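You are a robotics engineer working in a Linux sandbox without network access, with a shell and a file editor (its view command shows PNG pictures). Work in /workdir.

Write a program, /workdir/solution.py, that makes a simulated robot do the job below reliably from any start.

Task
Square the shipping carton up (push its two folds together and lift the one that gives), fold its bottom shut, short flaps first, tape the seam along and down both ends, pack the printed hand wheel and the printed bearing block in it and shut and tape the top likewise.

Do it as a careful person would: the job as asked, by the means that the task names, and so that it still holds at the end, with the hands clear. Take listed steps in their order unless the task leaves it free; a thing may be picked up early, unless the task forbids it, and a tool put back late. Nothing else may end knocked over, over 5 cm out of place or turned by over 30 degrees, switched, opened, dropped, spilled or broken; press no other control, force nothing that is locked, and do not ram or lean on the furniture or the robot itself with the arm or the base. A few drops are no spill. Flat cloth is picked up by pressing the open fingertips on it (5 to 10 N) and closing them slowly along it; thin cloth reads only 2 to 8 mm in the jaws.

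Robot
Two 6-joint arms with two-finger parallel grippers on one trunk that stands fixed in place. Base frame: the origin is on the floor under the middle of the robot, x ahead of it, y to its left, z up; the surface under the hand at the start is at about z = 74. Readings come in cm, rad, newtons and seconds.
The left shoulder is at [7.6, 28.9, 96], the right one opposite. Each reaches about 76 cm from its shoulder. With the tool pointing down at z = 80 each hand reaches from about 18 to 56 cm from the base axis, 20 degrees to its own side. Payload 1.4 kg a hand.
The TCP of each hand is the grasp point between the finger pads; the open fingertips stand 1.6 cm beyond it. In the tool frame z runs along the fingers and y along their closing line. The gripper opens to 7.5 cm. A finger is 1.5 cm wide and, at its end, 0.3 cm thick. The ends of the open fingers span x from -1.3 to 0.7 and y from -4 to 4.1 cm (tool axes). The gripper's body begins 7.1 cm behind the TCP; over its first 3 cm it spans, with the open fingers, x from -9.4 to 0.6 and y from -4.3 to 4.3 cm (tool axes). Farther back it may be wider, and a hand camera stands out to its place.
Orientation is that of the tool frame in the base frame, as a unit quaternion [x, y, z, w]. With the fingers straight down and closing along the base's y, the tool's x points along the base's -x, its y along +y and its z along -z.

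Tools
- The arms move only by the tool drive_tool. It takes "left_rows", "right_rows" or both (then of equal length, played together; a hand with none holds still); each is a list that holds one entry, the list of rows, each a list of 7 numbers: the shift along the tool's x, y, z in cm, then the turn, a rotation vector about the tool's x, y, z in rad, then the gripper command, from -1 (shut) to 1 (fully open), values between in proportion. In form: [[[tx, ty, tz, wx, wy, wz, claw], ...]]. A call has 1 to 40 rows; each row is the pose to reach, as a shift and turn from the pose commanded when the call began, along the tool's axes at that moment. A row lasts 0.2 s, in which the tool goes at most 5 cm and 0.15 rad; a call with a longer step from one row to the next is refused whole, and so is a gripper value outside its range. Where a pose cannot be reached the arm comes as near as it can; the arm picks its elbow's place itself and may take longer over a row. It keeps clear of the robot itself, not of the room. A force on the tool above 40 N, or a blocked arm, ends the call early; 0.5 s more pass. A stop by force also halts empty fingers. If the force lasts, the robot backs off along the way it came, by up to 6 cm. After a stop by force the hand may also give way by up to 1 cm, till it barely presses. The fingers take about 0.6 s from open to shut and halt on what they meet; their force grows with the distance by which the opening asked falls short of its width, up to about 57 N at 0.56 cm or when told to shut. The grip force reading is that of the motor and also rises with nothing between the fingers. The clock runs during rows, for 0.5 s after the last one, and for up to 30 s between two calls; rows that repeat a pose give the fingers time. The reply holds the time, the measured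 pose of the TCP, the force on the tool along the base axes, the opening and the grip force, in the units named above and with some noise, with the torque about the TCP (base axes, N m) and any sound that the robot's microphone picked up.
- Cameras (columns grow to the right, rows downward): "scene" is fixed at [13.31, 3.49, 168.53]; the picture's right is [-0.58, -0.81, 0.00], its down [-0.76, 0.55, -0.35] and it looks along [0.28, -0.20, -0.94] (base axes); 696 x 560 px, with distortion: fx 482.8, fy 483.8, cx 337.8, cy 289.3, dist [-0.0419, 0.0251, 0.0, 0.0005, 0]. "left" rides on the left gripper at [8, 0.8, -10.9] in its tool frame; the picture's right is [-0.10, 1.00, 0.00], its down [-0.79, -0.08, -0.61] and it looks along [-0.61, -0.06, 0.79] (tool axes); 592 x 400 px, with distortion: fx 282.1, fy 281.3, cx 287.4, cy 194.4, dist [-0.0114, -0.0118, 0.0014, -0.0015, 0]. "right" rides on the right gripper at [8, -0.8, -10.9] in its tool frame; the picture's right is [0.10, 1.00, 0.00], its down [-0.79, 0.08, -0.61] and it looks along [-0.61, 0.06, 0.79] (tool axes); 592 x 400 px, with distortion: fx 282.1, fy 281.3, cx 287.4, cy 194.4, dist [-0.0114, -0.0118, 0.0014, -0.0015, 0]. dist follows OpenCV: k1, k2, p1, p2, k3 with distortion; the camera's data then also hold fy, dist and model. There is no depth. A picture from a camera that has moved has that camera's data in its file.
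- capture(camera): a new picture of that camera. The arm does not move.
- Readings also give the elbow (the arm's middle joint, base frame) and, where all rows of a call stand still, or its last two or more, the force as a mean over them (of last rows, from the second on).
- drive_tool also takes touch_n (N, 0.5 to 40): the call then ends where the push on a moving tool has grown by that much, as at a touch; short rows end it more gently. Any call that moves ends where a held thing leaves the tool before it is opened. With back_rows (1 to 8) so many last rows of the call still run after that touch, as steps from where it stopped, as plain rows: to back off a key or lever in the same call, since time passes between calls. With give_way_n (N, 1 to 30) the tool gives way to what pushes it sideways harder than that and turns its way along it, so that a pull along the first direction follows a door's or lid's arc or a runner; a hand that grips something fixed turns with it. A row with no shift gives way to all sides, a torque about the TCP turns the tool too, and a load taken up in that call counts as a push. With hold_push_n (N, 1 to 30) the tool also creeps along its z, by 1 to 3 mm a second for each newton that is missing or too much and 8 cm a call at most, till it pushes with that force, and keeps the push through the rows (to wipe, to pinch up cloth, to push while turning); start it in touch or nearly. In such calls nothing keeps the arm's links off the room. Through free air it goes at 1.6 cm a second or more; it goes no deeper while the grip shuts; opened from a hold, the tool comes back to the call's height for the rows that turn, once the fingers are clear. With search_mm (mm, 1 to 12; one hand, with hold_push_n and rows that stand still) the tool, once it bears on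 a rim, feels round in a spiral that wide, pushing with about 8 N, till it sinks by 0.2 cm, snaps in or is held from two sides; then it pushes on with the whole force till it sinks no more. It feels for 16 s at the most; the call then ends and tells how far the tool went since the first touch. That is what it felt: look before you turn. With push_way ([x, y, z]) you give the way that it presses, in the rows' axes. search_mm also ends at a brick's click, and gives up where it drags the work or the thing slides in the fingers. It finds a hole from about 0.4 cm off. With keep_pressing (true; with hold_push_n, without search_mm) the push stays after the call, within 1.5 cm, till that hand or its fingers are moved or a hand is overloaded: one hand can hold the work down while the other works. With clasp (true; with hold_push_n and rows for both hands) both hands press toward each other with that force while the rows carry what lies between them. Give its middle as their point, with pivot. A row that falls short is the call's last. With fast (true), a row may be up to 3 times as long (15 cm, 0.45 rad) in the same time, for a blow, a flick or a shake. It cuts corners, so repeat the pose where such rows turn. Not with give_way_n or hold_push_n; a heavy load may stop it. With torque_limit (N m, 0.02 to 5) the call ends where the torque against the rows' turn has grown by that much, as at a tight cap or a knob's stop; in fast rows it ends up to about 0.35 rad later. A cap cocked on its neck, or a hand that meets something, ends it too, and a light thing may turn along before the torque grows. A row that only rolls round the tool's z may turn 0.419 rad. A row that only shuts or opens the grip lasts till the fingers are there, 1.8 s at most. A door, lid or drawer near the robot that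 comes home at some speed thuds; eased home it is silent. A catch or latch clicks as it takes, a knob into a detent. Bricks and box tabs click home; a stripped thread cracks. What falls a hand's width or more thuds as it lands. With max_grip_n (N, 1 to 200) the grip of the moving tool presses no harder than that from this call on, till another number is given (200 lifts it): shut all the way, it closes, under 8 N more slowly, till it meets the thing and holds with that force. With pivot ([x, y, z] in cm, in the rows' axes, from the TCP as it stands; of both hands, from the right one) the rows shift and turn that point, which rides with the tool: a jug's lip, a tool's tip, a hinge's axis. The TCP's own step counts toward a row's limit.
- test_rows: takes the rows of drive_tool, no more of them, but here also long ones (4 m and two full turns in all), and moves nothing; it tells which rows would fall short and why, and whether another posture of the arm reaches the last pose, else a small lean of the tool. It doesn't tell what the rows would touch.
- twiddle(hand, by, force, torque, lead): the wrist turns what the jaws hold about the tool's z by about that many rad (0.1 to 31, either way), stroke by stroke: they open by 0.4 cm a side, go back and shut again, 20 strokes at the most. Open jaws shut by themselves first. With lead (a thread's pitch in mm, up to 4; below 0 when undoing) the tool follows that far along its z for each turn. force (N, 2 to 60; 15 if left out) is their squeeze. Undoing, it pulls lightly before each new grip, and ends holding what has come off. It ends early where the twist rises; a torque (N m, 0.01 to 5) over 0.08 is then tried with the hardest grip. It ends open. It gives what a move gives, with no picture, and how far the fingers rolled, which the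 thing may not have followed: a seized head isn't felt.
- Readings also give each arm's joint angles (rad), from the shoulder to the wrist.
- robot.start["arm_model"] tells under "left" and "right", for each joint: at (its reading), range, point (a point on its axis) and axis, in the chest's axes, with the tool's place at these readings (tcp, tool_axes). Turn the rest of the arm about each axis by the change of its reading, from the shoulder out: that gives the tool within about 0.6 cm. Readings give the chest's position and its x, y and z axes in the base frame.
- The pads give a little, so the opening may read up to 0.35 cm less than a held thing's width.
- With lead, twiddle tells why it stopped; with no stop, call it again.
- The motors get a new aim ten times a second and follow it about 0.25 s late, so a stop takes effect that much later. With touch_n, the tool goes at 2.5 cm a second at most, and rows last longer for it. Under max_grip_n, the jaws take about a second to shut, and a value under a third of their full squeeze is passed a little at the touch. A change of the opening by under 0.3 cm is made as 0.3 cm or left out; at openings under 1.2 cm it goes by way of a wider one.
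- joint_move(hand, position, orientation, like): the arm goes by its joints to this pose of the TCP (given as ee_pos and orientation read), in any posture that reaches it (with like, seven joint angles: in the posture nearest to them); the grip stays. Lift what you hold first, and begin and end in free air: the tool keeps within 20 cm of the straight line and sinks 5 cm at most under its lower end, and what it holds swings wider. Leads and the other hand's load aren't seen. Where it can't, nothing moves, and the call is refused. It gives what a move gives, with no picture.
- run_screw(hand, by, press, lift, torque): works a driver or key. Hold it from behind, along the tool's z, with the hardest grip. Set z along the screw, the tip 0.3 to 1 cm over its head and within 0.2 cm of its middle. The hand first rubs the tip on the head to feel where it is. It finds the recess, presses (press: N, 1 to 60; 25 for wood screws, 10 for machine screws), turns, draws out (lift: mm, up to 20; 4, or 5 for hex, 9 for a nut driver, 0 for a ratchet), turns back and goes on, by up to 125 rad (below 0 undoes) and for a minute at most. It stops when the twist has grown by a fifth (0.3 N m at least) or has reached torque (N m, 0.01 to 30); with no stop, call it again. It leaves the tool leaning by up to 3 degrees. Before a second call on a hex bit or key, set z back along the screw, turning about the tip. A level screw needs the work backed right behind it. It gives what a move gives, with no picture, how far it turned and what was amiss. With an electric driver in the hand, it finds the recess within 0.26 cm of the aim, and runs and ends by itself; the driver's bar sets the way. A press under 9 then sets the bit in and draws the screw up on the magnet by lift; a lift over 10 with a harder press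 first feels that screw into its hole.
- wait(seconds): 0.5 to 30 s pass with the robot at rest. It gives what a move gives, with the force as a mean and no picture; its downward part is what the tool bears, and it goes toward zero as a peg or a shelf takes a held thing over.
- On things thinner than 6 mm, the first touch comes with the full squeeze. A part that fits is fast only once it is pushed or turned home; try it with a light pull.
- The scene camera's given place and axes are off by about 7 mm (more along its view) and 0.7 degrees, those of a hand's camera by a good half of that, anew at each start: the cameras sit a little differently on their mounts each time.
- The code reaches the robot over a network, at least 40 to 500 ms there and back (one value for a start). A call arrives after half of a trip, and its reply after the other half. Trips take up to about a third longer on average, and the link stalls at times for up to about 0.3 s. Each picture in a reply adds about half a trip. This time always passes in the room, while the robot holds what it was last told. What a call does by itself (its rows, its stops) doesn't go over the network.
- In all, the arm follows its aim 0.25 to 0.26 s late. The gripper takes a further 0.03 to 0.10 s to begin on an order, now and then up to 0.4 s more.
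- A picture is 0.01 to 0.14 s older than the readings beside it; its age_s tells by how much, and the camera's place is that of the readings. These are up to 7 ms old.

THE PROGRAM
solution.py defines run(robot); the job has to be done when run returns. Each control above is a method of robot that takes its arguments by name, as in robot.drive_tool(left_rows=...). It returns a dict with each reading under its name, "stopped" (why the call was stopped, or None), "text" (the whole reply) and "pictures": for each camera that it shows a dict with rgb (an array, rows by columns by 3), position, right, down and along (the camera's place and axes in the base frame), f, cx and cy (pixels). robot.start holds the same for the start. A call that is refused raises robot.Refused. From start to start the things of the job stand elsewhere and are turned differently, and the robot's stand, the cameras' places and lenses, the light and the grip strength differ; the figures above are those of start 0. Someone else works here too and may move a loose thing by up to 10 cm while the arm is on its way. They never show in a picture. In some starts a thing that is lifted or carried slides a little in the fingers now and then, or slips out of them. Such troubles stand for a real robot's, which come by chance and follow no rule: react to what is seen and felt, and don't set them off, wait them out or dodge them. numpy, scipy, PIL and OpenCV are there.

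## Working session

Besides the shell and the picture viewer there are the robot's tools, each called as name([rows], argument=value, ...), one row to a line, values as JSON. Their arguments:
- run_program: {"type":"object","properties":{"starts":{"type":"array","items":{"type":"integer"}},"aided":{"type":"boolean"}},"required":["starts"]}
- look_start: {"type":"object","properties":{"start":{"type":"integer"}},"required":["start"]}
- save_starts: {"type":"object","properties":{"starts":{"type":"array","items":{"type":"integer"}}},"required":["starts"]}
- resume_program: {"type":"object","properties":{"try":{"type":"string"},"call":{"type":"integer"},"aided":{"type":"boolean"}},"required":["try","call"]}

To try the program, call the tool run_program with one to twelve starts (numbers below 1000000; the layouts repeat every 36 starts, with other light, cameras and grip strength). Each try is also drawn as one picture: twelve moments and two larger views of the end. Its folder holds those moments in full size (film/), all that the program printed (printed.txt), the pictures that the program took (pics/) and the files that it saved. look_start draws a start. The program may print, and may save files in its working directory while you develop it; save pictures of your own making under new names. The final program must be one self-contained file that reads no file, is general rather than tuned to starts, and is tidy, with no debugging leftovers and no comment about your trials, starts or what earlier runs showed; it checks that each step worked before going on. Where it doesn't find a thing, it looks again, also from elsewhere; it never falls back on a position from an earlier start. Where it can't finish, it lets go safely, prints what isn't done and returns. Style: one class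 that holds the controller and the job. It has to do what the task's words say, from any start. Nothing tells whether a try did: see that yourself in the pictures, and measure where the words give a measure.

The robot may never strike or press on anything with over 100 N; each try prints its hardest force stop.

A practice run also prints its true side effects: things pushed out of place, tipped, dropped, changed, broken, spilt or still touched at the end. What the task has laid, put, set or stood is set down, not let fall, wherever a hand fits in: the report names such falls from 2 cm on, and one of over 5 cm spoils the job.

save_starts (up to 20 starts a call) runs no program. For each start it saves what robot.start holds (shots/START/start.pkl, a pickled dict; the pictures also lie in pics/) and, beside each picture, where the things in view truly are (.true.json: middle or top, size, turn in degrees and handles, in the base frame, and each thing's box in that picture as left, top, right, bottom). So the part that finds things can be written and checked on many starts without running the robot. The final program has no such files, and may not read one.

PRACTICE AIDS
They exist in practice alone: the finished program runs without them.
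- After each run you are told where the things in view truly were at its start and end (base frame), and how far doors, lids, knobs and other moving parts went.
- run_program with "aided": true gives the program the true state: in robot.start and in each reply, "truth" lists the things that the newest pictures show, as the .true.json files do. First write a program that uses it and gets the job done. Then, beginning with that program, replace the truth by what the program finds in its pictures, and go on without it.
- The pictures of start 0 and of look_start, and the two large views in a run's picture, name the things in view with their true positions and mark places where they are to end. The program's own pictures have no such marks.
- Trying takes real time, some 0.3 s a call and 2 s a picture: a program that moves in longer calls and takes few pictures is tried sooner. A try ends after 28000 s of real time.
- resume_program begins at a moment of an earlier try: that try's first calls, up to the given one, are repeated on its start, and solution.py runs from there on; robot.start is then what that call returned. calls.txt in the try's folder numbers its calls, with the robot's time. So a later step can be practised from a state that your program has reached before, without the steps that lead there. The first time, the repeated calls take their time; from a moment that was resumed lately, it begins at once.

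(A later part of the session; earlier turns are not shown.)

```bash
cd /workdir; cat src/2_ctrl.py src/3_see.py
```

```text
class Job:
    def __init__(self, robot):
        self.robot, self.now = robot, robot.start
        self.aim = {hand: self.reading(hand) for hand in HANDS}
        self.width = {hand: 7.5 for hand in HANDS}
        self.load = {hand: None for hand in HANDS}
        self.random = np.random.default_rng(0)
        self.heard = ""
        self.edge, self.side = 20.0, 30.0  # the table's near and left edges
        self.foot, self.end = 55.0, 30.0  # the leaflet's foot and its left end
        self.carton, self.things, self.gun_home, self.stands = None, {}, None, {}
        self.trim, self.offset = np.zeros(3), np.zeros(3)  # of the roller: command against reading, reading against truth

    # ---------------------------------------------------------------- controller

    def reading(self, hand):
        return V(*self.now[hand + "_ee_pos"]), Rot.from_quat(self.now[hand + "_orientation"]).as_matrix()

    def joints(self, hand):
        """Joint angles, with the give that the motors don't read."""
        read, told = inverse(hand, self.reading(hand))[0], inverse(hand, self.aim[hand])[0]
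        return read + FLEX * np.clip(read - told, -0.3, 0.3)

    def pose(self, hand):
        return forward(hand, self.joints(hand))

    def tip(self, hand):
        p, R = self.pose(hand)
        return p + R @ TIP

    def play(self, rows, **options):
        """Drives the hands through rows of (pose, opening)."""
        if any(inverse(hand, pose)[1] < -0.02 for hand in rows for pose, _ in rows[hand]):
            raise Trouble("a pose is out of reach")
        self.heard = ""
        for first in range(0, max(map(len, rows.values())), 40):
            batch = {hand: rows[hand][first:first + 40] for hand in rows}
            call = {}
            for hand in batch:
                p0, R0 = self.aim[hand]
                call[hand + "_rows"] = [[
                    [*map(float, R0.T @ (p - p0)), *map(float, Rot.from_matrix(R0.T @ R).as_rotvec()),
                     float(np.clip(width / 3.75 - 1, -1, 1))] for (p, R), width in batch[hand]]]
            self.now = self.robot.drive_tool(**call, **options)
            self.heard += "".join(line for line in self.now["text"].split("\n") if "heard" in line)
            missed = [float(cm) + 10 * float(rad) for cm, rad in re.findall(r"short by (\S+) cm and (\S+) rad", self.now["text"])]
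            cut_short = self.now["stopped"] or max(missed, default=0) > 2.5 and "a pose was out of reach"
            for hand in batch:
                self.aim[hand] = self.reading(hand) if cut_short else batch[hand][-1][0]
                self.width[hand] = batch[hand][-1][1]
            if cut_short:
                raise Trouble(cut_short)

    def follow(self, ways, speed=2.0, turn=0.11, hold=1, **options):
        """Moves the hands in step along straight lines. A way is a list of poses, each with an opening or without."""
        last = {hand: (*self.aim[hand], self.width[hand]) for hand in ways}
        rows = {hand: [] for hand in ways}
        for stops in zip(*ways.values()):
            goal = {hand: (*stop, last[hand][2])[:3] for hand, stop in zip(ways, stops)}
            count = max(1, *[int(np.ceil(max(apart(last[hand], goal[hand]) / V(speed, turn)))) for hand in ways])
            for hand, share in product(ways, np.arange(1, count + 1) / count):
                width = last[hand][2] + share * (goal[hand][2] - last[hand][2])
                rows[hand].append((between(last[hand], goal[hand], share), width))
            last = goal
        self.play({hand: row + row[-1:] * hold for hand, row in rows.items()}, **options)

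    def touch(self, hand, goal, lead=1.0):
        """Moves a hand toward a goal in short steps. Tells whether it met something after the lead, in which the
        joints' friction builds up."""
        start = self.aim[hand]
        way, length = unit(goal[0] - start[0]), np.linalg.norm(goal[0] - start[0])
        free = None
        for gone in np.arange(lead, length + 0.2, 0.35):
            self.follow({hand: [between(start, goal, gone / length)]}, speed=0.5, hold=2)
            push = -V(*self.now[hand + "_wrist_force"]) @ way
            free = min(push, 4) if free is None else free
            if push > max(free, 0) + 3.2:
                return True
        return False

    def shifted(self, hand, shift):
        return self.aim[hand][0] + shift, self.aim[hand][1]

    def grip(self, width, *hands, force=200):
        self.play({hand: [(self.aim[hand], width)] * 5 for hand in hands}, max_grip_n=force)
        return min(self.now[hand + "_width"] for hand in hands)

    def wait(self, seconds):
        self.now = self.robot.wait(seconds=seconds)

    # ---------------------------------------------------------------- free moves

    def clearance(self, hand, q, width=None, without=(), other=None):
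        """Room between an arm at these joint angles and everything else; other is the other arm's joint angles."""
        middles, radii = arm_balls(hand, q, self.width[hand] if width is None else width, self.load[hand])
        slope = unit(V(1, 0, -0.5))
        room = [np.where(middles[..., 0] > self.edge - radii, middles[..., 2] - TABLE, 99),
                np.max([(V(self.foot, 0, TABLE) - middles) @ slope, middles[..., 2] - 101, middles[..., 1] - self.end], 0),
                np.where(np.arange(len(radii)) < 4, 99, box_distance(middles, TRUNK)),
                np.linalg.norm(middles[..., :2] - POST, axis=-1) - POST_RADIUS]
        if self.carton and "carton" not in without:
            room.append(box_distance(middles, carton_box(self.carton)))
        balls = [thing_balls(name, thing) for name, thing in self.things.items() if name not in without]
        for ball in balls:
            room.append((np.linalg.norm(middles[..., None, :] - ball[:, :3], axis=-1) - ball[:, 3]).min(-1))
        if "arm" not in without:
            second = OTHER[hand]
            there, sizes = arm_balls(second, self.joints(second) if other is None else other, self.width[second],
                                     self.load[second])
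            room.append((np.linalg.norm(middles[..., None, :] - there[..., None, :, :], axis=-1) - sizes).min(-1) - 1)
        body = np.linalg.norm(middles[..., None, 12:, :] - middles[..., :6, None, :], axis=-1) - radii[:6, None]
        stretch = (middles[..., 10, 0] - 6) * np.cos(q[..., 0]) - (SIDE[hand] * middles[..., 10, 1] - 30) * np.sin(q[..., 0])
        return np.min([(np.min(room, 0) - radii).min(-1), (body - radii[12:]).min((-1, -2)) + 1.5, stretch - 8], 0)

    def route(self, hand, start, goal, other):
        """Joint angles from start to goal, closely spaced: a straight line, bowed so that it keeps clear of everything."""
        ends = self.clearance(hand, np.array([start, goal]), other=other) - 0.2

        def path(bows, step):
            share = np.linspace(0, 1, int(np.abs(goal - start).max() / step) + 8)[:, None]
            return start + share * (goal - start) + np.sin(np.pi * share * V(1, 2)) @ np.reshape(bows, (-1, 2, 6))

        def lack(q, margin, growth):
            need = np.min([room + growth * np.abs(q - end).max(-1) for room, end in zip(ends, (start, goal))], 0)
            beyond = np.maximum(LOW + 0.01 - q, q - HIGH + 0.01).max(-1)
            return np.maximum(np.minimum(need, margin) - self.clearance(hand, q, other=other), 0) + 30 * np.maximum(beyond, 0)

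        def cost(bows):
            q = path(bows, 0.12)
            middles = arm_balls(hand, q, self.width[hand], self.load[hand])[0][..., 12:, :]
            length = np.linalg.norm(np.diff(middles, axis=1), axis=-1).sum(1).mean(-1)
            return length + 0.5 * middles[..., -1, 2].max(1) + 8 * (lack(q, 3, 15) ** 2).sum(1)

        def slope(bows):
            costs = cost(bows + np.vstack([np.zeros(12), 0.005 * np.eye(12)]))
            return costs[0], (costs[1:] - costs[0]) / 0.005
        if lack(path(np.zeros(12), 0.04), 3, 15).max() < 0.3:
            return path(np.zeros(12), 0.04)[0]
        for spread, margin in ((0, 2), (0.2, 2), (0.35, 1.2), (0.5, 1.2), (0.35, 0.3), (0.7, 0.3), (0.7, 0)):
            tries = self.random.normal(0, spread, (60 if spread else 1, 12)) * np.repeat((1, 0.4), 6)
            bows = minimize(slope, tries[np.argmin(cost(tries))], jac=True, method="L-BFGS-B", options={"maxfun": 25}).x
            if lack(path(bows, 0.04), margin, 3 * margin).max() < 0.3:
                return np.clip(path(bows, 0.04)[0], LOW, HIGH)
        raise Trouble("there is no free way for the " + hand + " arm")

    def travel(self, goals, speed=4.0):
        """Takes the hands through free air to their goals: poses, each with an opening or without."""
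        if any(inverse(hand, goal)[1] < 0 for hand, goal in goals.items()):
            raise Trouble("a pose is out of reach")
        at = {hand: np.clip(inverse(hand, self.aim[hand])[0], LOW + 0.01, HIGH - 0.01) for hand in HANDS}
        ends = {hand: inverse(hand, goal)[0] for hand, goal in goals.items()}
        order = sorted(goals, key=lambda hand: -min(3, self.clearance(hand, ends[hand], other=at[OTHER[hand]])))
        rows, steps = {}, {}
        for hand in order:
            q = self.route(hand, at[hand], ends[hand], at[OTHER[hand]])
            at[hand] = ends[hand]
            poses = list(zip(*forward(hand, q)))
            effort = np.cumsum([0] + [max(apart(a, b) / V(speed, speed / 32)) + 1e-9 for a, b in zip(poses, poses[1:])])
            marks = np.linspace(0, effort[-1], int(effort[-1]) + 2)[1:]
            steps[hand] = np.column_stack([np.interp(marks, effort, joint) for joint in q.T])
        count = max(map(len, steps.values()))
        padded = {hand: np.vstack([q] + [q[-1:]] * (count - len(q))) for hand, q in steps.items()}
        together = len(goals) == 2 and self.clearance("left", padded["left"], other=padded["right"]).min() >= min(
            2, self.clearance("left", padded["left"][[0, -1]], other=padded["right"][[0, -1]]).min() - 0.3)
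        for hand in order:
            rows[hand] = [(pose, self.width[hand]) for pose in zip(*forward(hand, (padded if together else steps)[hand]))]
            rows[hand] += [(rows[hand][-1][0], (*goals[hand], self.width[hand])[2])]
        for group in [order] if together else [[hand] for hand in order]:
            self.play({hand: rows[hand] for hand in group})

    def ease(self, hand, poses, width=None, without=("carton", "arm")):
        """How well an arm gets to these poses: at 1 it has room to spare, under 0 it can't."""
        solved = [inverse(hand, pose) for pose in poses]
        reach = min(room for _, room in solved) / 0.15
        if reach < 0:
            return reach - 1
        return min(reach, (self.clearance(hand, np.array([q for q, _ in solved]), width, without).min() + 0.8) / 0.8, 1)

    # ---------------------------------------------------------------- seeing

    def sight(self, hand, q, targets):
        """Room between an arm and the scene camera's lines of sight to the targets."""
        middles, radii = arm_balls(hand, q, self.width[hand], self.load[hand])
        eye = V(*self.robot.start["pictures"]["scene"]["position"]) if self.eye is None else self.eye
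        rays = (targets - eye) / np.linalg.norm(targets - eye, axis=1)[:, None]
        offset = middles - eye
        off_line = np.sqrt(np.maximum((offset ** 2).sum(-1)[..., None] - np.maximum(offset @ rays.T, 0) ** 2, 0))
        return (off_line.min(-1) - radii).min(-1)

    def look(self, targets=None):
        """Takes the arms out of the view of the targets and gives the scene camera's picture."""
        if targets is None:
            targets = panels(self.carton).reshape(-1, 3)
        goals = {}
        for hand in HANDS:
            now = self.joints(hand)
            if self.sight(hand, now, targets) > 1.5:
                continue
            poses = [(V(6, 30 * SIDE[hand], height) + reach * heading(SIDE[hand] * swing),
                      Rz(SIDE[hand] * swing) @ leaning(X, tilt))
                     for swing, reach, height, tilt in product(range(-15, 106, 15), (24, 32, 42), (86, 98), (0, 30))]
            poses = [pose for pose in poses if inverse(hand, pose)[1] > 0.1]
            q = np.array([inverse(hand, pose)[0] for pose in poses])
            merit = (np.minimum(self.sight(hand, q, targets), 4) + 10 * np.minimum(self.clearance(hand, q, without=("arm",)) - 4, 0)
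                     - np.abs(q - now).max(1) - 0.3 * np.abs(q - now).sum(1))
            goals[hand] = poses[np.argmax(merit)]
        if goals:
            self.travel(goals)
        return self.capture("scene")

    def capture(self, camera):
        self.now = {**self.now, **self.robot.capture(camera=camera)}
        return self.now["pictures"][camera]
```

```bash
cd /workdir; head -c 29000 src/4_steps.py
```

```text
    # ---------------------------------------------------------------- the wheel and the block

    def grasps(self, name, thing, most_tilt=50):
        """Poses from which to take a part, the most upright first."""
        found = []
        yaws = [(thing.yaw + flip + skew, abs(skew)) for flip in (0, 180) for skew in (0, -20, 20)]
        for (yaw, skew), pitch, roll, along in product(
                yaws if name == "block" else [(yaw, 0) for yaw in range(-150, 151, 15)],
                (0, 15, -15, 30, -30, 40, 48), (0, 12, -12), (0, -2.2) if name == "block" else (0,)):
            tilt = np.hypot(pitch, roll)
            if tilt <= most_tilt:
                place = thing.centre * V(1, 1, 0) + (TABLE + 0.9 + abs(roll) / 20) * Z
                place = place + along * heading(thing.yaw) * np.sign(cos(yaw - thing.yaw))
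                R = Rz(yaw) @ Ry(-pitch) @ Rx(roll) @ DOWN
                place = place + (R[:, 2] * V(1, 1, 0)) * 0.8
                cost = abs(pitch) + 2 * abs(roll) + skew - 8 * along + (name == "wheel") * abs(yaw) / 30
                found.append((cost, (place - R @ TIP, R)))
        return [pose for _, pose in sorted(found, key=lambda grasp: grasp[0])]

    def best_grasp(self, name, then, most_tilt=50):
        """The hand and the pose for taking a part, such that then(hand, grip) finds a way on; or None."""
        thing, best = self.things[name], (0, None)
        for pose, hand in product(self.grasps(name, thing, most_tilt), HANDS):
            if inverse(hand, pose)[1] > 0.02:
                ease = self.ease(hand, [pose, self.above(pose)], 7.5, (name, "arm"))
                if ease > best[0]:
                    ease = min(ease, then(hand, self.in_hand(thing, pose))[0])
                best = max(best, (ease, (hand, pose)), key=lambda option: option[0])
                if ease >= 0.7:
                    break
        return best[1]

    @staticmethod
    def in_hand(thing, pose):
        """A thing's middle and axes in the tool's axes."""
        return pose[1].T @ (thing.centre - pose[0]), pose[1].T @ Rz(thing.yaw)

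    def placing(self, hand, name, grip, spot):
        """Ease and pose for setting a part down at a spot."""
        middle, axes = grip
        radial = azimuth(spot - SHOULDER * V(1, -SIDE[hand], 1)) - azimuth(axes[1]) + 90
        options = []
        for off in (0, -25, 25, -50, 50):
            R = Rz(radial + off) @ axes.T
            down = (spot + 0.2 * Z - R @ middle, R)
            options.append((self.ease(hand, [down, self.above(down)], 7, (name, "arm")) - abs(off) / 500, down))
        return max(options, key=lambda option: option[0])

    @staticmethod
    def above(pose, height=6):
        return pose[0] + height * unit(Z - pose[1][:, 2]), pose[1]

    def pick(self, name, then, most_tilt=50):
        """Takes a part. Gives the hand and how it holds the part."""
        for _ in range(4):
            grasp = self.best_grasp(name, then, most_tilt)
            if grasp is None:
                raise Trouble("the " + name + " is out of reach")
            hand, pose = grasp
            self.give_room(hand)
            self.travel({hand: (*self.above(pose), 7.5)})
            planned = self.things[name]
            thing = self.things[name] = self.see_close(hand, name)
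            turned = wrap(thing.yaw - planned.yaw, 180) if name == "block" else 0
            pose = (thing.centre + Rz(turned) @ (pose[0] - planned.centre), Rz(turned) @ pose[1])
            if np.linalg.norm(thing.centre - planned.centre) > 2.5 or abs(turned) > 20 or inverse(hand, pose)[1] < 0:
                continue
            self.follow({hand: [self.above(pose, 4), pose]}, speed=1.5)
            held = self.grip(0, hand, force=25) > 0.6
            if held:
                del self.things[name]
                self.load[hand] = np.array([[*self.in_hand(thing, pose)[0], 1.2]])
                self.follow({hand: [self.above(pose)]})
                return hand, self.in_hand(thing, pose)
            self.follow({hand: [(*pose, 7.5), self.above(pose)]})
        raise Trouble("the " + name + " could not be gripped")

    def give_room(self, hand):
        """Takes the other arm out of this one's way."""
        other = OTHER[hand]
        if SIDE[other] * self.aim[other][0][1] < 35:
            self.travel({other: (V(30, 48 * SIDE[other], 97), Rz(35 * SIDE[other]) @ DOWN)})

    def free_spot(self, name, outlines, hands):
        """The best place for a part outside these outlines and near to these hands, and how much better it is."""
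        spots = np.array([self.things[name].centre] + [
            (x, y, TABLE + SIZE[name][2] / 2) for x in np.arange(self.edge + 3.5, 62, 1)
            for y in np.arange(self.side - 3.5, -35, -1) if x < self.foot - 4 or y > self.end + 6])
        hulls = [cv2.convexHull(np.float32(outline[..., :2]).reshape(-1, 2)) for outline in outlines + [panels(self.carton)]]
        room = np.array([min(-cv2.pointPolygonTest(hull, tuple(spot[:2]), True) for hull in hulls) for spot in spots])
        room -= SIZE[name][0] / 2
        for ball in np.vstack([thing_balls(other, thing) for other, thing in self.things.items() if other != name]):
            room[1:] = np.minimum(room[1:], np.linalg.norm(spots[1:] - ball[:3], axis=1) - ball[3] - 3.5)
        far = sum(np.maximum(np.hypot(spots[:, 0] - 6, spots[:, 1] - 30 * SIDE[hand]) - 54, 0) for hand in hands)
        brink = np.maximum(5.5 - np.minimum(spots[:, 0] - self.edge, self.side - spots[:, 1]), 0)
        merit = np.minimum(room, 2.5) - 0.25 * (far + np.maximum(29 - spots[:, 0], 0)) - 0.3 * brink
        best = 1 + np.argmax((merit - 0.01 * np.linalg.norm(spots - spots[0], axis=1))[1:])
        return spots[best], merit[best] - merit[0]

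    def store(self, name, spot):
        hand, grip = self.pick(name, lambda hand, grip: self.placing(hand, name, grip, spot))
        load, self.load[hand] = self.load[hand], None
        pose = self.placing(hand, name, grip, spot)[1]
        self.load[hand] = load
        self.travel({hand: self.above(pose)}, speed=3)
        self.follow({hand: [pose]}, speed=1.2)
        self.let_go(hand, name)
        self.things[name] = Thing(spot, azimuth(pose[1] @ grip[1][:, 0]))
        self.follow({hand: [self.above(pose)]}, hold=0)

    def let_go(self, hand, name):
        if self.now[hand + "_width"] < 0.6:
            raise Trouble("the " + name + " slipped out")
        self.grip(min(self.now[hand + "_width"] + 1.6, 7.5), hand)
        self.load[hand] = None

    def clear_away(self, outlines):
        """Moves the parts that lie within these outlines or far off."""
        for name in sorted(set(PARTS) & set(self.things), key=lambda part: -self.things[part].centre[0]):
            spot, gain = self.free_spot(name, outlines, ("left",))
            if gain > 1.3:
                self.store(name, spot)

    def packing(self, hand, name, grip):
        """Ease and poses for setting a part on the carton's floor: the block along one long wall, the wheel along the other."""
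        middle, axes = grip
        centre, along = self.carton.centre * V(1, 1, 0), heading(self.long_axis())
        aside = np.cross(Z, along) * (-1 if name == "block" else 1)
        options = []
        for pitch in (0, 8, 15, 20):
            R = leaning(along, pitch)
            tilted = Rot.from_rotvec(np.cross(aside, Z) * np.radians(11)).as_matrix() @ R
            height = TABLE + 2 * BOARD + 0.3 + np.abs((tilted @ axes)[2]) @ SIZE[name] / 2 - (tilted @ middle)[2]
            place = centre + (0.19 * pitch - 0.2) * along
            poses = [(place + (TABLE + 22) * Z, leaning(along, pitch + 12)), (place + (TABLE + 13) * Z, R),
                     (place + aside * (3.2 if name == "block" else 2.2) + height * Z, tilted)]
            level = np.degrees(np.arccos(min((R @ axes)[2, 2], 1)))
            options.append((self.ease(hand, poses, 3.0, ("carton", "arm", name)) - pitch / 200 - level / 150, poses))
        return max(options, key=lambda option: option[0])

    def pack(self, name):
        def then(hand, grip):
            return self.packing(hand, name, grip)
        if not self.best_grasp(name, then, 33):
            self.store(name, self.free_spot(name, [], HANDS)[0])
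        hand, grip = self.pick(name, then, 33)
        poses = then(hand, grip)[1]
        self.travel({hand: poses[0]}, speed=3)
        self.follow({hand: poses[1:]}, speed=1.2)
        self.let_go(hand, name)
        self.follow({hand: poses[1::-1]}, hold=0)

    # ---------------------------------------------------------------- the flat carton

    def plan_stands(self):
        """Chooses where the carton stands to be taped, bottom up and top up: a place and a yaw for each."""
        found, things, self.things = self.carton, self.things, {}
        self.load["right"] = self.gun_load(GUN_HOLD, GUN_GRIP)
        least = min(max(self.gun_pose(self.gun_home, DOWN)[0][1] + 29, -15), self.side - 12)
        for top in (False, True):
            def stand(x, y, yaw):
                self.carton = resting((x, y), Rz(yaw) @ (np.eye(3) if top else BOTTOM_UP), 90, (90, 90, 90 * top, 0))
            options, best = [], (-99, None)
            for x, y, yaw in product(max(self.edge + 11.5, 39) + np.arange(0, 7, 1.5),
                                     np.arange(least, min(6, self.side - 11), 2), range(-40, -10, 3)):
                stand(x, y, yaw)
                q, reach = self.gun_joints(FAR_WAY + NEAR_WAY)
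                room = self.clearance("right", q, 2.2, ("carton", "arm")).min()
                options.append((min(room, 12 * reach - 1, 2) - (0.01 if top else 0.1) * y + 0.02 * yaw - 0.05 * x, x, y, yaw))
            for merit, x, y, yaw in sorted(options, reverse=True):
                if merit > best[0]:
                    stand(x, y, yaw)
                    ease = min(self.flap_press()[0], self.anchor_press()[0])
                    stand(x, y, yaw - 5)
                    ease = min(ease, self.fold_way("left", True)[0] + 0.5) if merit + 2 * ease - 2 > best[0] else ease
                    best = max(best, (merit + 2 * ease - 2, (V(x, y, 0), yaw)), key=lambda option: option[0])
            self.stands[top] = best[1]
        self.carton, self.things, self.load["right"] = found, things, None

    def work_room(self):
        """The outlines that the standing carton takes until the parts are packed."""
        (stand, yaw), place = self.stands[False], self.square_place()
        states = [(place, 90, 45), (place, 90, 90), (place, 61, 140), (self.pack_place(), 0, 90)]
        states += [(place + f * (stand - place), 90 + f * wrap(yaw - 90, 180), 90) for f in (0.25, 0.5, 0.75, 1)]
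        return [panels(resting(at, Rz(turn) @ BOTTOM_UP, shear, (0, 0, 0, 0))) for at, turn, shear in states]

    def flat_way(self):
        """Places and yaws through which the flat carton slides to where it can be squared."""
        gun = thing_balls("gun", self.things["gun"])
        start, yaw = self.carton.centre, azimuth(self.carton.axes[:, 2])

        def gun_room(place, turn):
            R = Rz(turn) @ self.fold_grip("right", 0)
            tip = place * V(1, 1, 0) - (LONG + SHORT + 1.5) * heading(turn + 90) + TABLE * Z
            middles, radii = arm_balls("right", inverse("right", (tip - R @ TIP, R))[0], 0)
            return (np.linalg.norm(middles[:, None] - gun[:, :3], axis=-1) - gun[:, 3] - radii[:, None]).min()
        end = V(min(max(45.5, self.edge + 12), self.foot - 14), min(self.side - 30, -17), start[2])
        while gun_room(end, 0) < 2 and end[1] < self.side - 22.5:
            end[1] += 0.5
        if (abs(yaw) < 7 and -1.5 < start[0] - end[0] < 3.5 and -2 < start[1] - end[1] < 4 and start[1] < self.side - 21.5
                and gun_room(start, yaw) > min(0.5, gun_room(end, 0) - 1)):
            return [(start, yaw)]
        best = (-99, None)
        for bulge in product((0, -3, -6, -9), (0, 3, 6)):
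            way = [(start + f * (end - start) + sin(180 * f) * V(*bulge, 0), (1 - f) * yaw) for f in np.linspace(0, 1, 9)]
            room = 2.0
            for place, turn in way[1:-1]:
                box = (place + 2.5 * Z, Rz(turn), V(12.4, 18.3, 3))
                room = min(room, (box_distance(gun[:, :3], box) - gun[:, 3]).min(), place[0] - self.edge - 9,
                           self.foot - place[0] - np.abs(box[1][0]) @ box[2])
            best = max(best, (room - 0.1 * np.linalg.norm(bulge), way), key=lambda option: option[0])
        return best[1]

    def make_room(self, way):
        outlines = [panels(resting(place, Rz(yaw) @ LYING, 2, (0, 0, 0, 0))) for place, yaw in way]
        place, yaw = way[-1]
        hand = place + np.array(list(product((-2, 3), (18, 23), [0]))) @ Rz(yaw).T
        self.clear_away(outlines + [hand] + self.work_room())

    def slide(self):
        for _ in range(5):
            way = self.flat_way()
            self.make_room(way)
            if len(way) == 1:
                return
            self.slide_along(way)

    def slide_along(self, way):
        """Presses on the flat carton with both hands and slides it through places and yaws."""
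        yaw = way[0][1]
        spot = heading(90 - np.clip(yaw / 2, -45, 45)) * (12 if abs(yaw) > 45 else 15)

        def presses(hand, back, tilt):
            tips = np.array([(place + Rz(turn) @ (SIDE[hand] * spot - back * X)) * V(1, 1, 0) for place, turn in way])
            drags = [unit(b - a + 1e-6) for a, b in zip(tips, tips[1:])]
            stops = [(tips[0], 4, 0 * Z), (tips[0], 0.5, 0 * Z), (tips[0], -0.3, -4 * Z),
                     *[(tip + 0.5 * drag, -0.3, 2 * drag - 4 * Z) for tip, drag in zip(tips[1:], drags)],
                     (tips[-1], 0.3, 0 * Z), (tips[-1], 4, 0 * Z)]
            return [(*touching(hand, tip + (TABLE + 0.9 + height) * Z,
                               leaning(unit(tip - V(6, 30 * SIDE[hand], 0)), tilt), force), 0) for tip, height, force in stops]
        ways = {hand: max([(self.ease(hand, presses(hand, back, tilt), 0) - back / 30 - tilt / 300, presses(hand, back, tilt))
                           for back, tilt in product((0, 4) if abs(yaw) < 45 else (0,), (15, 28, 40))],
                          key=lambda option: option[0])[1] for hand in HANDS}
        self.travel({hand: ways[hand][0] for hand in HANDS})
        if not self.moved():
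            self.follow({hand: ways[hand][1:-2] for hand in HANDS}, speed=1.2, hold=2)
            self.follow({hand: ways[hand][-2:] for hand in HANDS}, speed=1.2, hold=0)
            self.carton = resting(way[-1][0], LYING, self.carton.shear, self.carton.flaps)
            self.see_carton()

    def fold_grip(self, hand, yaw, tilt=35):
        """The tool's axes for pushing on a fold of the lying carton."""
        return Rz(yaw) @ Rx(-SIDE[hand] * tilt) @ Ry(-15 * (hand == "right")) @ DOWN

    def at_fold(self, hand, place, force=(0, 0, 0), tilt=35):
        """The command that puts the shut fingertips at a place beside the lying carton."""
        return (*touching(hand, place, self.fold_grip(hand, azimuth(self.carton.axes[:, 2]), tilt), force), 0)

    def set_on_table(self, hand, place):
        """Lowers the fingertips to a place on the table. Gives the place at which the hand feels it."""
        if not self.touch(hand, self.at_fold(hand, place - 1.5 * Z), 2.8):
            raise Trouble("the " + hand + " hand does not find the table")
        return self.tip(hand)

    def open_up(self):
        height = 0.8
        for _ in range(8):
            height += self.open_flat(height)
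            self.see_carton()
            if self.carton.shear > 30:
                return
            self.slide()
        raise Trouble("the carton does not open")

    def open_flat(self, height):
        """Pushes the two folds together, lifts the right one and carries it over the top. The right fingertips have
        to meet the fold at the height of its crease: gives how much higher to try next."""
        left, middle = self.carton.axes[:, 0], self.carton.centre * V(1, 1, 0) + TABLE * Z
        places = {hand: middle + SIDE[hand] * (LONG + SHORT + 1.6) * left for hand in HANDS}
        self.travel({hand: self.at_fold(hand, places[hand] + 4.5 * Z) for hand in HANDS})
        if self.moved():
            return 0
        corner, fold = (self.set_on_table(hand, places[hand]) for hand in HANDS)
        fold, start = fold + height * Z, fold
        self.follow({"left": [self.at_fold("left", corner, -3 * Z)], "right": [self.at_fold("right", fold + 0.3 * Z)]})
        for way in np.arange(0.35, 5.5, 0.35):
            self.follow({"right": [self.at_fold("right", fold + way * left)]}, hold=2)
            met = way > 1 and V(*self.now["right_wrist_force"]) @ left < -4
            if met:
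                break
            fold[2] += np.clip(start[2] + height - self.tip("right")[2], -0.3, 0.3) * 0.6
        fold, span = self.tip("right"), np.linalg.norm(self.tip("left") - self.tip("right"))

        def arc(angle, force, out=0):
            place = fold + 2 * SHORT * left + (2 * SHORT + out) * (Z * sin(angle) - left * cos(angle))
            return self.at_fold("right", place, force * unit(corner - place))
        if met:
            stops = ((0, 5), (7, 8), (10, 14), (10, 19), (20, 17), (34, 12))
            self.follow({"right": [arc(*stop) for stop in stops],
                         "left": [self.at_fold("left", corner, -3 * Z - 0.6 * force * left) for _, force in stops]}, speed=0.5, hold=2)
        stiff = met and np.linalg.norm(self.tip("left") - self.tip("right")) > span - 1.6
        if not met:
            way = [self.at_fold("right", fold + 4 * Z)]
        elif stiff:
            self.follow({"right": [arc(20, 8)], "left": [self.at_fold("left", corner, -2 * Z)]}, speed=1, hold=0)
            way = [arc(3, 3), arc(2, 0, 2), arc(15, 0, 3)]
        else:
            self.follow({"right": [arc(45, 6), arc(65, 2), arc(85, 2, -0.8), arc(107, 2, -1.2)],
                         "left": [self.at_fold("left", corner, -2 * Z, tilt) for tilt in (35, 40, 48, 52)]}, speed=1)
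            self.wait(25)
            way = [arc(85, 0, -0.8), arc(65, 0), arc(52, 0), arc(47, 0, 4)]
            self.carton = resting(corner - left * (LONG + 4.4), self.carton.axes, 55, self.carton.flaps)
        self.follow({"right": way}, speed=1, hold=0)
        self.follow({"left": [self.shifted("left", 2 * left + 4 * Z)]}, hold=0)
        return 0.15 if stiff else -0.1 if met else -0.23

    def stand_up(self):
        """Takes the lying carton by the uppermost flap of its near end and stands it on its far end."""
        carton, options = self.carton, []
        taped = carton.axes[0, 2] < 0
        away = carton.axes[:, 2] * (-1 if taped else 1)
        if taped:
            end, deep, tall, back = self.pack_place(), 2 * LONG, 2 * WALL - 0.4, 0
        else:
            end, deep, tall, back = self.square_place(), 2 * SHORT * sin(carton.shear), FLAP + 2 * WALL, SHORT * cos(carton.shear)
        yaw = azimuth(away)
        for hand, aside, steep, flat in product(HANDS[::-1], (0,) if taped else (0, 2.5, -2.5), (80, 74), (10, 16, 22, 30)):
            def hold(share, tipped, pitch, lift=0.0, width=0.0, out=0.0):
                R = Rz(yaw * (1 - share)) @ Ry(min(pitch, steep)) @ frame(X, SIDE[hand] * Y)
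                swing = deep * sin(min(tipped, flat - 10)) * away
                hinge = ((1 - share) * (first + swing) + share * last) * V(1, 1, 0)
                height = TABLE + BOARD / 2 + deep * cos(tipped) + tall * sin(tipped) + lift
                return hinge + height * Z - (4.9 + out) * R[:, 2], R, width
            first = carton.centre + Rz(yaw) @ V(0.4 * taped - WALL, aside - back, 0)
            last = end + V(deep / 2, aside - back, 0)
            sink = 0.4 - 4.9 * sin(flat)
            way = [hold(0, 0, flat + 10, sink - 1.5, 7, 8.5), hold(0, 0, flat + 4, sink - 1.2, 7, 5), hold(0, 0, flat, sink, 7), hold(0, 0, flat, sink, 2.5),
                   hold(0, flat - 10, flat), hold(0.1, flat - 2, flat), hold(0.35, 36, 40, 0.5), hold(0.55, 52, 55, 1),
                   hold(0.75, 70, 72, 1.5), hold(1, 90, 80, 2.5), hold(1, 90, 80, -1.5)]
            leave = [hold(1, 90, 76, 0, 4.5, 3), hold(1, 90, 66, 0, 4.5, 5.5)]
            options.append((self.ease(hand, way + leave, 4.5) - flat / 100 - abs(aside) / 100, hand, way, leave))
        _, hand, way, leave = max(options, key=lambda option: option[0])
        self.give_room(hand)
        self.travel({hand: way[0]})
        if self.moved():
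            return self.stand_up()
        self.follow({hand: way[1:4]}, speed=1.5, hold=0)
        self.follow({hand: way[4:5]}, speed=1, hold=0, max_grip_n=30)
        self.pinch(hand)
        self.follow({hand: way[5:-1]}, speed=1.2, turn=0.08, hold=2)
        self.touch(hand, way[-1])
        self.grip(4.5, hand)
        self.follow({hand: leave}, speed=1.5, hold=0)
        self.carton = resting(end, Ry(90) @ Rz(-yaw) @ carton.axes, carton.shear, carton.flaps)
        self.see_carton()

    def pinch(self, *hands):
        if self.grip(0, *hands, force=30) < 0.12:
            self.grip(5, *hands)
            self.follow({hand: [self.above(self.aim[hand])] for hand in hands}, hold=0)
            raise Trouble("the fingers missed the flap")

    # ---------------------------------------------------------------- the standing carton

    def long_axis(self, near=0):
        return near + wrap(azimuth(self.carton.axes[:, 0]) - near, 180)

    def rim(self):
        """The middle of the carton's upper end, level with the hinges of the long flaps."""
        return self.carton.centre + WALL * Z

    def top_is_up(self):
        return self.carton.axes[2, 2] > 0.5

    def set_flaps(self, long, angle):
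        flaps = self.carton.flaps.copy()
        flaps[2 * self.top_is_up() + long] = angle
        self.carton = self.carton._replace(flaps=flaps)

    def bring(self, place, yaw):
        for _ in range(4):
            if abs(wrap(yaw - self.long_axis(), 180)) < 4.5 and np.linalg.norm((place - self.rim())[:2]) < 1.8:
                return
            self.turn(place, yaw)

    def turn(self, place, yaw):
        """Takes the standing carton by a long flap and sets it at this place, with its long axis along this yaw."""
        start, options = self.rim(), []
        shift = (place - start) * V(1, 1, 0)
        least = wrap(yaw - self.long_axis(), 180)
        for twist, hand, wall, lean, tilt in product([least] + [least - np.sign(least) * 180] * int(abs(least) > 50),
                                                     HANDS[::-1], (1, -1), (1, -1), (25, 12, 38)):
            along = heading(self.long_axis())
            R = leaning(lean * along, tilt)
            spot = wall * SHORT * np.cross(Z, along) - 2 * lean * along + 6.2 * Z
            way = [(start + spot + 4.5 * Z - 2 * lean * along, R, 4.9), (start + spot, R, 4.9)]
            way += [(start + f * shift + Rz(f * twist) @ spot + min(1, 8 * f, 8 - 8 * f) * Z, Rz(f * twist) @ R, 0)
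                    for f in np.linspace(0.1, 1, 10)]
            way.append((way[-1][0] + 4.2 * Z - Rz(twist) @ along * 2 * lean, way[-1][1], 4.9))
            options.append((self.ease(hand, way, 4.9) - abs(twist) / 1000 - abs(tilt - 25) / 200, hand, way, twist))
        _, hand, way, twist = max(options, key=lambda option: option[0])
        self.give_room(hand)
        self.travel({hand: way[0]})
        if self.moved():
            return self.turn(place, yaw)
        self.follow({hand: way[1:2]}, speed=1.5)
        self.pinch(hand)
        self.follow({hand: way[2:-1]}, speed=1.5, turn=0.1, hold=2)
        self.grip(4.9, hand)
        self.follow({hand: way[-1:]}, speed=1.5, hold=0)
        self.carton = self.carton._replace(centre=self.carton.centre + shift, axes=Rz(twist) @ self.carton.axes)
        self.see_carton()

    def square(self):
        for _ in range(4):
            self.twist()
            if abs(self.carton.shear - 90) < 6:
                return
        raise Trouble("the carton does not stay square")

    def twist(self):
        """Both hands take the short flaps, bend the walls past square for a time, and tuck the flaps in at square."""
        start, yaw, shear = self.rim(), self.long_axis(90), self.carton.shear
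        shift = (self.square_place() - start) * V(1, 1, 0)
        over = 140 if shear < 95 else 70
        stops = [(0, shear, 4.5, 6), (0, shear, 0, 6), *[(f, shear + f * (over - shear), 0.5, 0) for f in np.linspace(0, 1, 6)],
                 (1, (over + 92) / 2, 0.5, 0), (1, 92, 0, 0)]
        tucks = [(0, 5.7, 0, 0), (15, 5.7, 0, 8), (30, 5.7, 6, 13), (45, 5.6, 14, 17), (60, 5.5, 20, 19), (80, 5.3, 24, 21),
                 (100, 5.1, 25, 22), (70, 5.3, 20, 5), (40, 5.7, 12, 0), (10, 9.5, 5, 0)]

        def grips(hand, tilt):
            poses = []
            for share, angle, lift, width in stops:
                turn = yaw + share * (90 - yaw) - 0.6 * max(angle - 92, 0)
                wall = heading(turn + angle - 180)
                place = start + share * shift + SIDE[hand] * LONG * heading(turn) + (5.8 + lift) * Z - (1 + lift / 2.5) * wall
                poses.append((place, leaning(wall, tilt), width))
            for angle, radius, bend, moment in tucks:
                inward = -SIDE[hand] * Y
                place = start + shift - LONG * inward - 0.4 * Z + radius * (inward * sin(angle) + Z * cos(angle))
                R = Rx(-SIDE[hand] * bend) @ leaning(X, np.interp(angle, (20, 70), (tilt, 10)))
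                force = (inward * cos(angle) - Z * sin(angle)) * moment / radius
                poses.append((*touching(hand, place, R, force, V(0, SIDE[hand] * 1.9, 1.6)), 3.8))
            return poses
        ways = {hand: max((grips(hand, tilt) for tilt in (20, 10, 30, 40)), key=lambda poses: self.ease(hand, poses, 4.5))
                for hand in HANDS}
        self.travel({hand: ways[hand][0] for hand in HANDS})
        if self.moved():
            return self.twist()
        self.follow({hand: ways[hand][1:2] for hand in HANDS}, speed=1.5)
        self.pinch(*HANDS)
        self.follow({hand: ways[hand][2:8] for hand in HANDS}, speed=1.2, turn=0.1)
        for _ in range(2):
            self.wait(29 if shear < 70 else 8)
        self.follow({hand: ways[hand][8:10] for hand in HANDS}, speed=1.2, turn=0.1, hold=2)
        self.grip(3.8, *HANDS)
        self.follow({hand: ways[hand][10:] for hand in HANDS}, speed=1, hold=0)
        self.carton = resting(start + shift, Rz(90) @ BOTTOM_UP, 90, (50, 0, 0, 0))
        self.see_carton()

    def fold_way(self, hand, long):
        """Ease, and poses in and out, for one hand to fold the flap on its side."""
        inward = -SIDE[hand] * heading(self.long_axis(0) + 90 if long else self.long_axis(90))
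        hinge = self.rim() - inward * SHORT if long else self.rim() - inward * LONG - 0.4 * Z

        def stop(skew, angle, radius, tilt, moment, gap=0.6):
            normal = inward * cos(angle) - Z * sin(angle)
            place = hinge + radius * (inward * sin(angle) + Z * cos(angle)) - gap * normal
            return (*touching(hand, place, Ry(-skew) @ leaning(inward, tilt), normal * moment / radius), 1.5)
        if long:
            stops = [(0, 5.8, 52, 0, 4), (0, 5.8, 52, 0, 1), (10, 5.8, 52, 8), (25, 5.6, 52, 16), (45, 5.2, 52, 24),
                     (60, 5, 52, 26), (75, 4.8, 52, 27), (90, 4.6, 52, 29)]
            back = [(75, 4.8, 52, 16), (60, 5, 52, 8), (40, 5.3, 52, 0), (20, 5.5, 52, 0, 3)]
        else:
            stops = [(0, 5.8, 50, 0, 4), (0, 5.8, 50, 0, 1), (10, 5.8, 50, 6), (25, 5.8, 50, 12), (45, 5.6, 45, 18),
                     (60, 5.3, 40, 19), (75, 5, 35, 20), (90, 4.5, 32, 21), (105, 4.2, 30, 22), (120, 4, 27, 22),
                     (135, 4, 25, 24), (145, 4, 23, 24)]
            back = [(135, 4, 25, 8), (110, 4.3, 28, 4), (90, 4.5, 32, 0), (60, 5, 40, 0), (30, 5.5, 45, 0, 3)]
        options = []
        for skew in range(0, 41, 8):
            way_in, way_out = [stop(skew, *s) for s in stops], [stop(skew, *s) for s in back]
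            options.append((self.ease(hand, way_in + way_out, 1.5) - skew / 200, way_in, way_out))
        return max(options, key=lambda option: option[0])

    def fold(self, long):
        """Both hands fold a pair of flaps in from the sides, so that the pushes cancel."""
        ways = {hand: self.fold_way(hand, long) for hand in HANDS}
        self.travel({hand: ways[hand][1][0] for hand in HANDS})
        if self.moved():
            return self.fold(long)
        self.follow({hand: ways[hand][1][1:] for hand in HANDS}, speed=1)
        self.wait(25 if long else 4)
        self.follow({hand: ways[hand][2] for hand in HANDS}, speed=1.2, hold=0)
        self.set_flaps(long, 53 if long else 90)
        self.see_carton()

    def tip_over(self):
        """Clasps the long walls at their near upper corners, with the pads of the outer fingers, and lays the carton
        on its far wall."""
        carton, yaw = self.carton, self.long_axis()
        e
```

```bash
cd /workdir; tail -c +29001 src/4_steps.py
```

```text
nd = V(np.clip(self.edge + 17, 44, self.foot - 12), carton.centre[1], 0)
        corner = carton.axes.T @ (Rz(yaw) @ V(2.1 - LONG, 0, WALL - 1.9))
        stops = [(0, 3, 0, 3), (0, 1, 0, 0), (0, 0, 5, 0), *[(f, 0, 5, sin(180 * f) / 2) for f in np.linspace(0.1, 1, 10)],
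                 (1, 0, 5, -1.3), (1, 1, 0, -1), (1, 3, 0, 3)]

        def tipped(share):
            axes = Rz(yaw * (1 - share)) @ Ry(90 * share) @ Rz(-yaw) @ carton.axes
            return resting(carton.centre + share * (end - carton.centre), axes, 90, carton.flaps)

        def clasps(hand, pitches):
            poses = []
            for share, gap, force, lift in stops:
                now, way = tipped(share), yaw * (1 - share)
                outward = SIDE[hand] * heading(90 + way)
                R = Rz(way) @ Ry(-np.interp(share, (0, 1), pitches)) @ Rx(-SIDE[hand] * 33) @ DOWN
                place = now.centre + now.axes @ corner + outward * (SHORT + BOARD / 2 + gap) + lift * Z
                poses.append((*touching(hand, place, R, -force * outward, V(0, SIDE[hand] * 3.75, 1.6)), 7.5))
            return poses
        ways = {hand: max((clasps(hand, pitches) for pitches in product((30, 15, 45), (10, 25, 35))),
                          key=lambda poses: self.ease(hand, poses, 7.5)) for hand in HANDS}
        self.travel({hand: ways[hand][0] for hand in HANDS})
        if self.moved():
            return self.tip_over()
        self.follow({hand: ways[hand][1:3] for hand in HANDS}, speed=0.8)
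        self.follow({hand: ways[hand][3:-2] for hand in HANDS}, speed=1)
        self.follow({hand: ways[hand][-2:] for hand in HANDS}, speed=0.8, hold=0)
        self.carton = tipped(1)
        self.see_carton()

    def square_place(self):
        x, y, _ = np.minimum(self.stands[False][0], 45)
        return V(x, min(y, max(self.side - 24, x - 55)), 0)

    def pack_place(self):
        return V(np.clip(self.edge + 10.5, 39.5, 45), min(self.stands[False][0][1], max(self.side - 22, -10), -5), 0)
```

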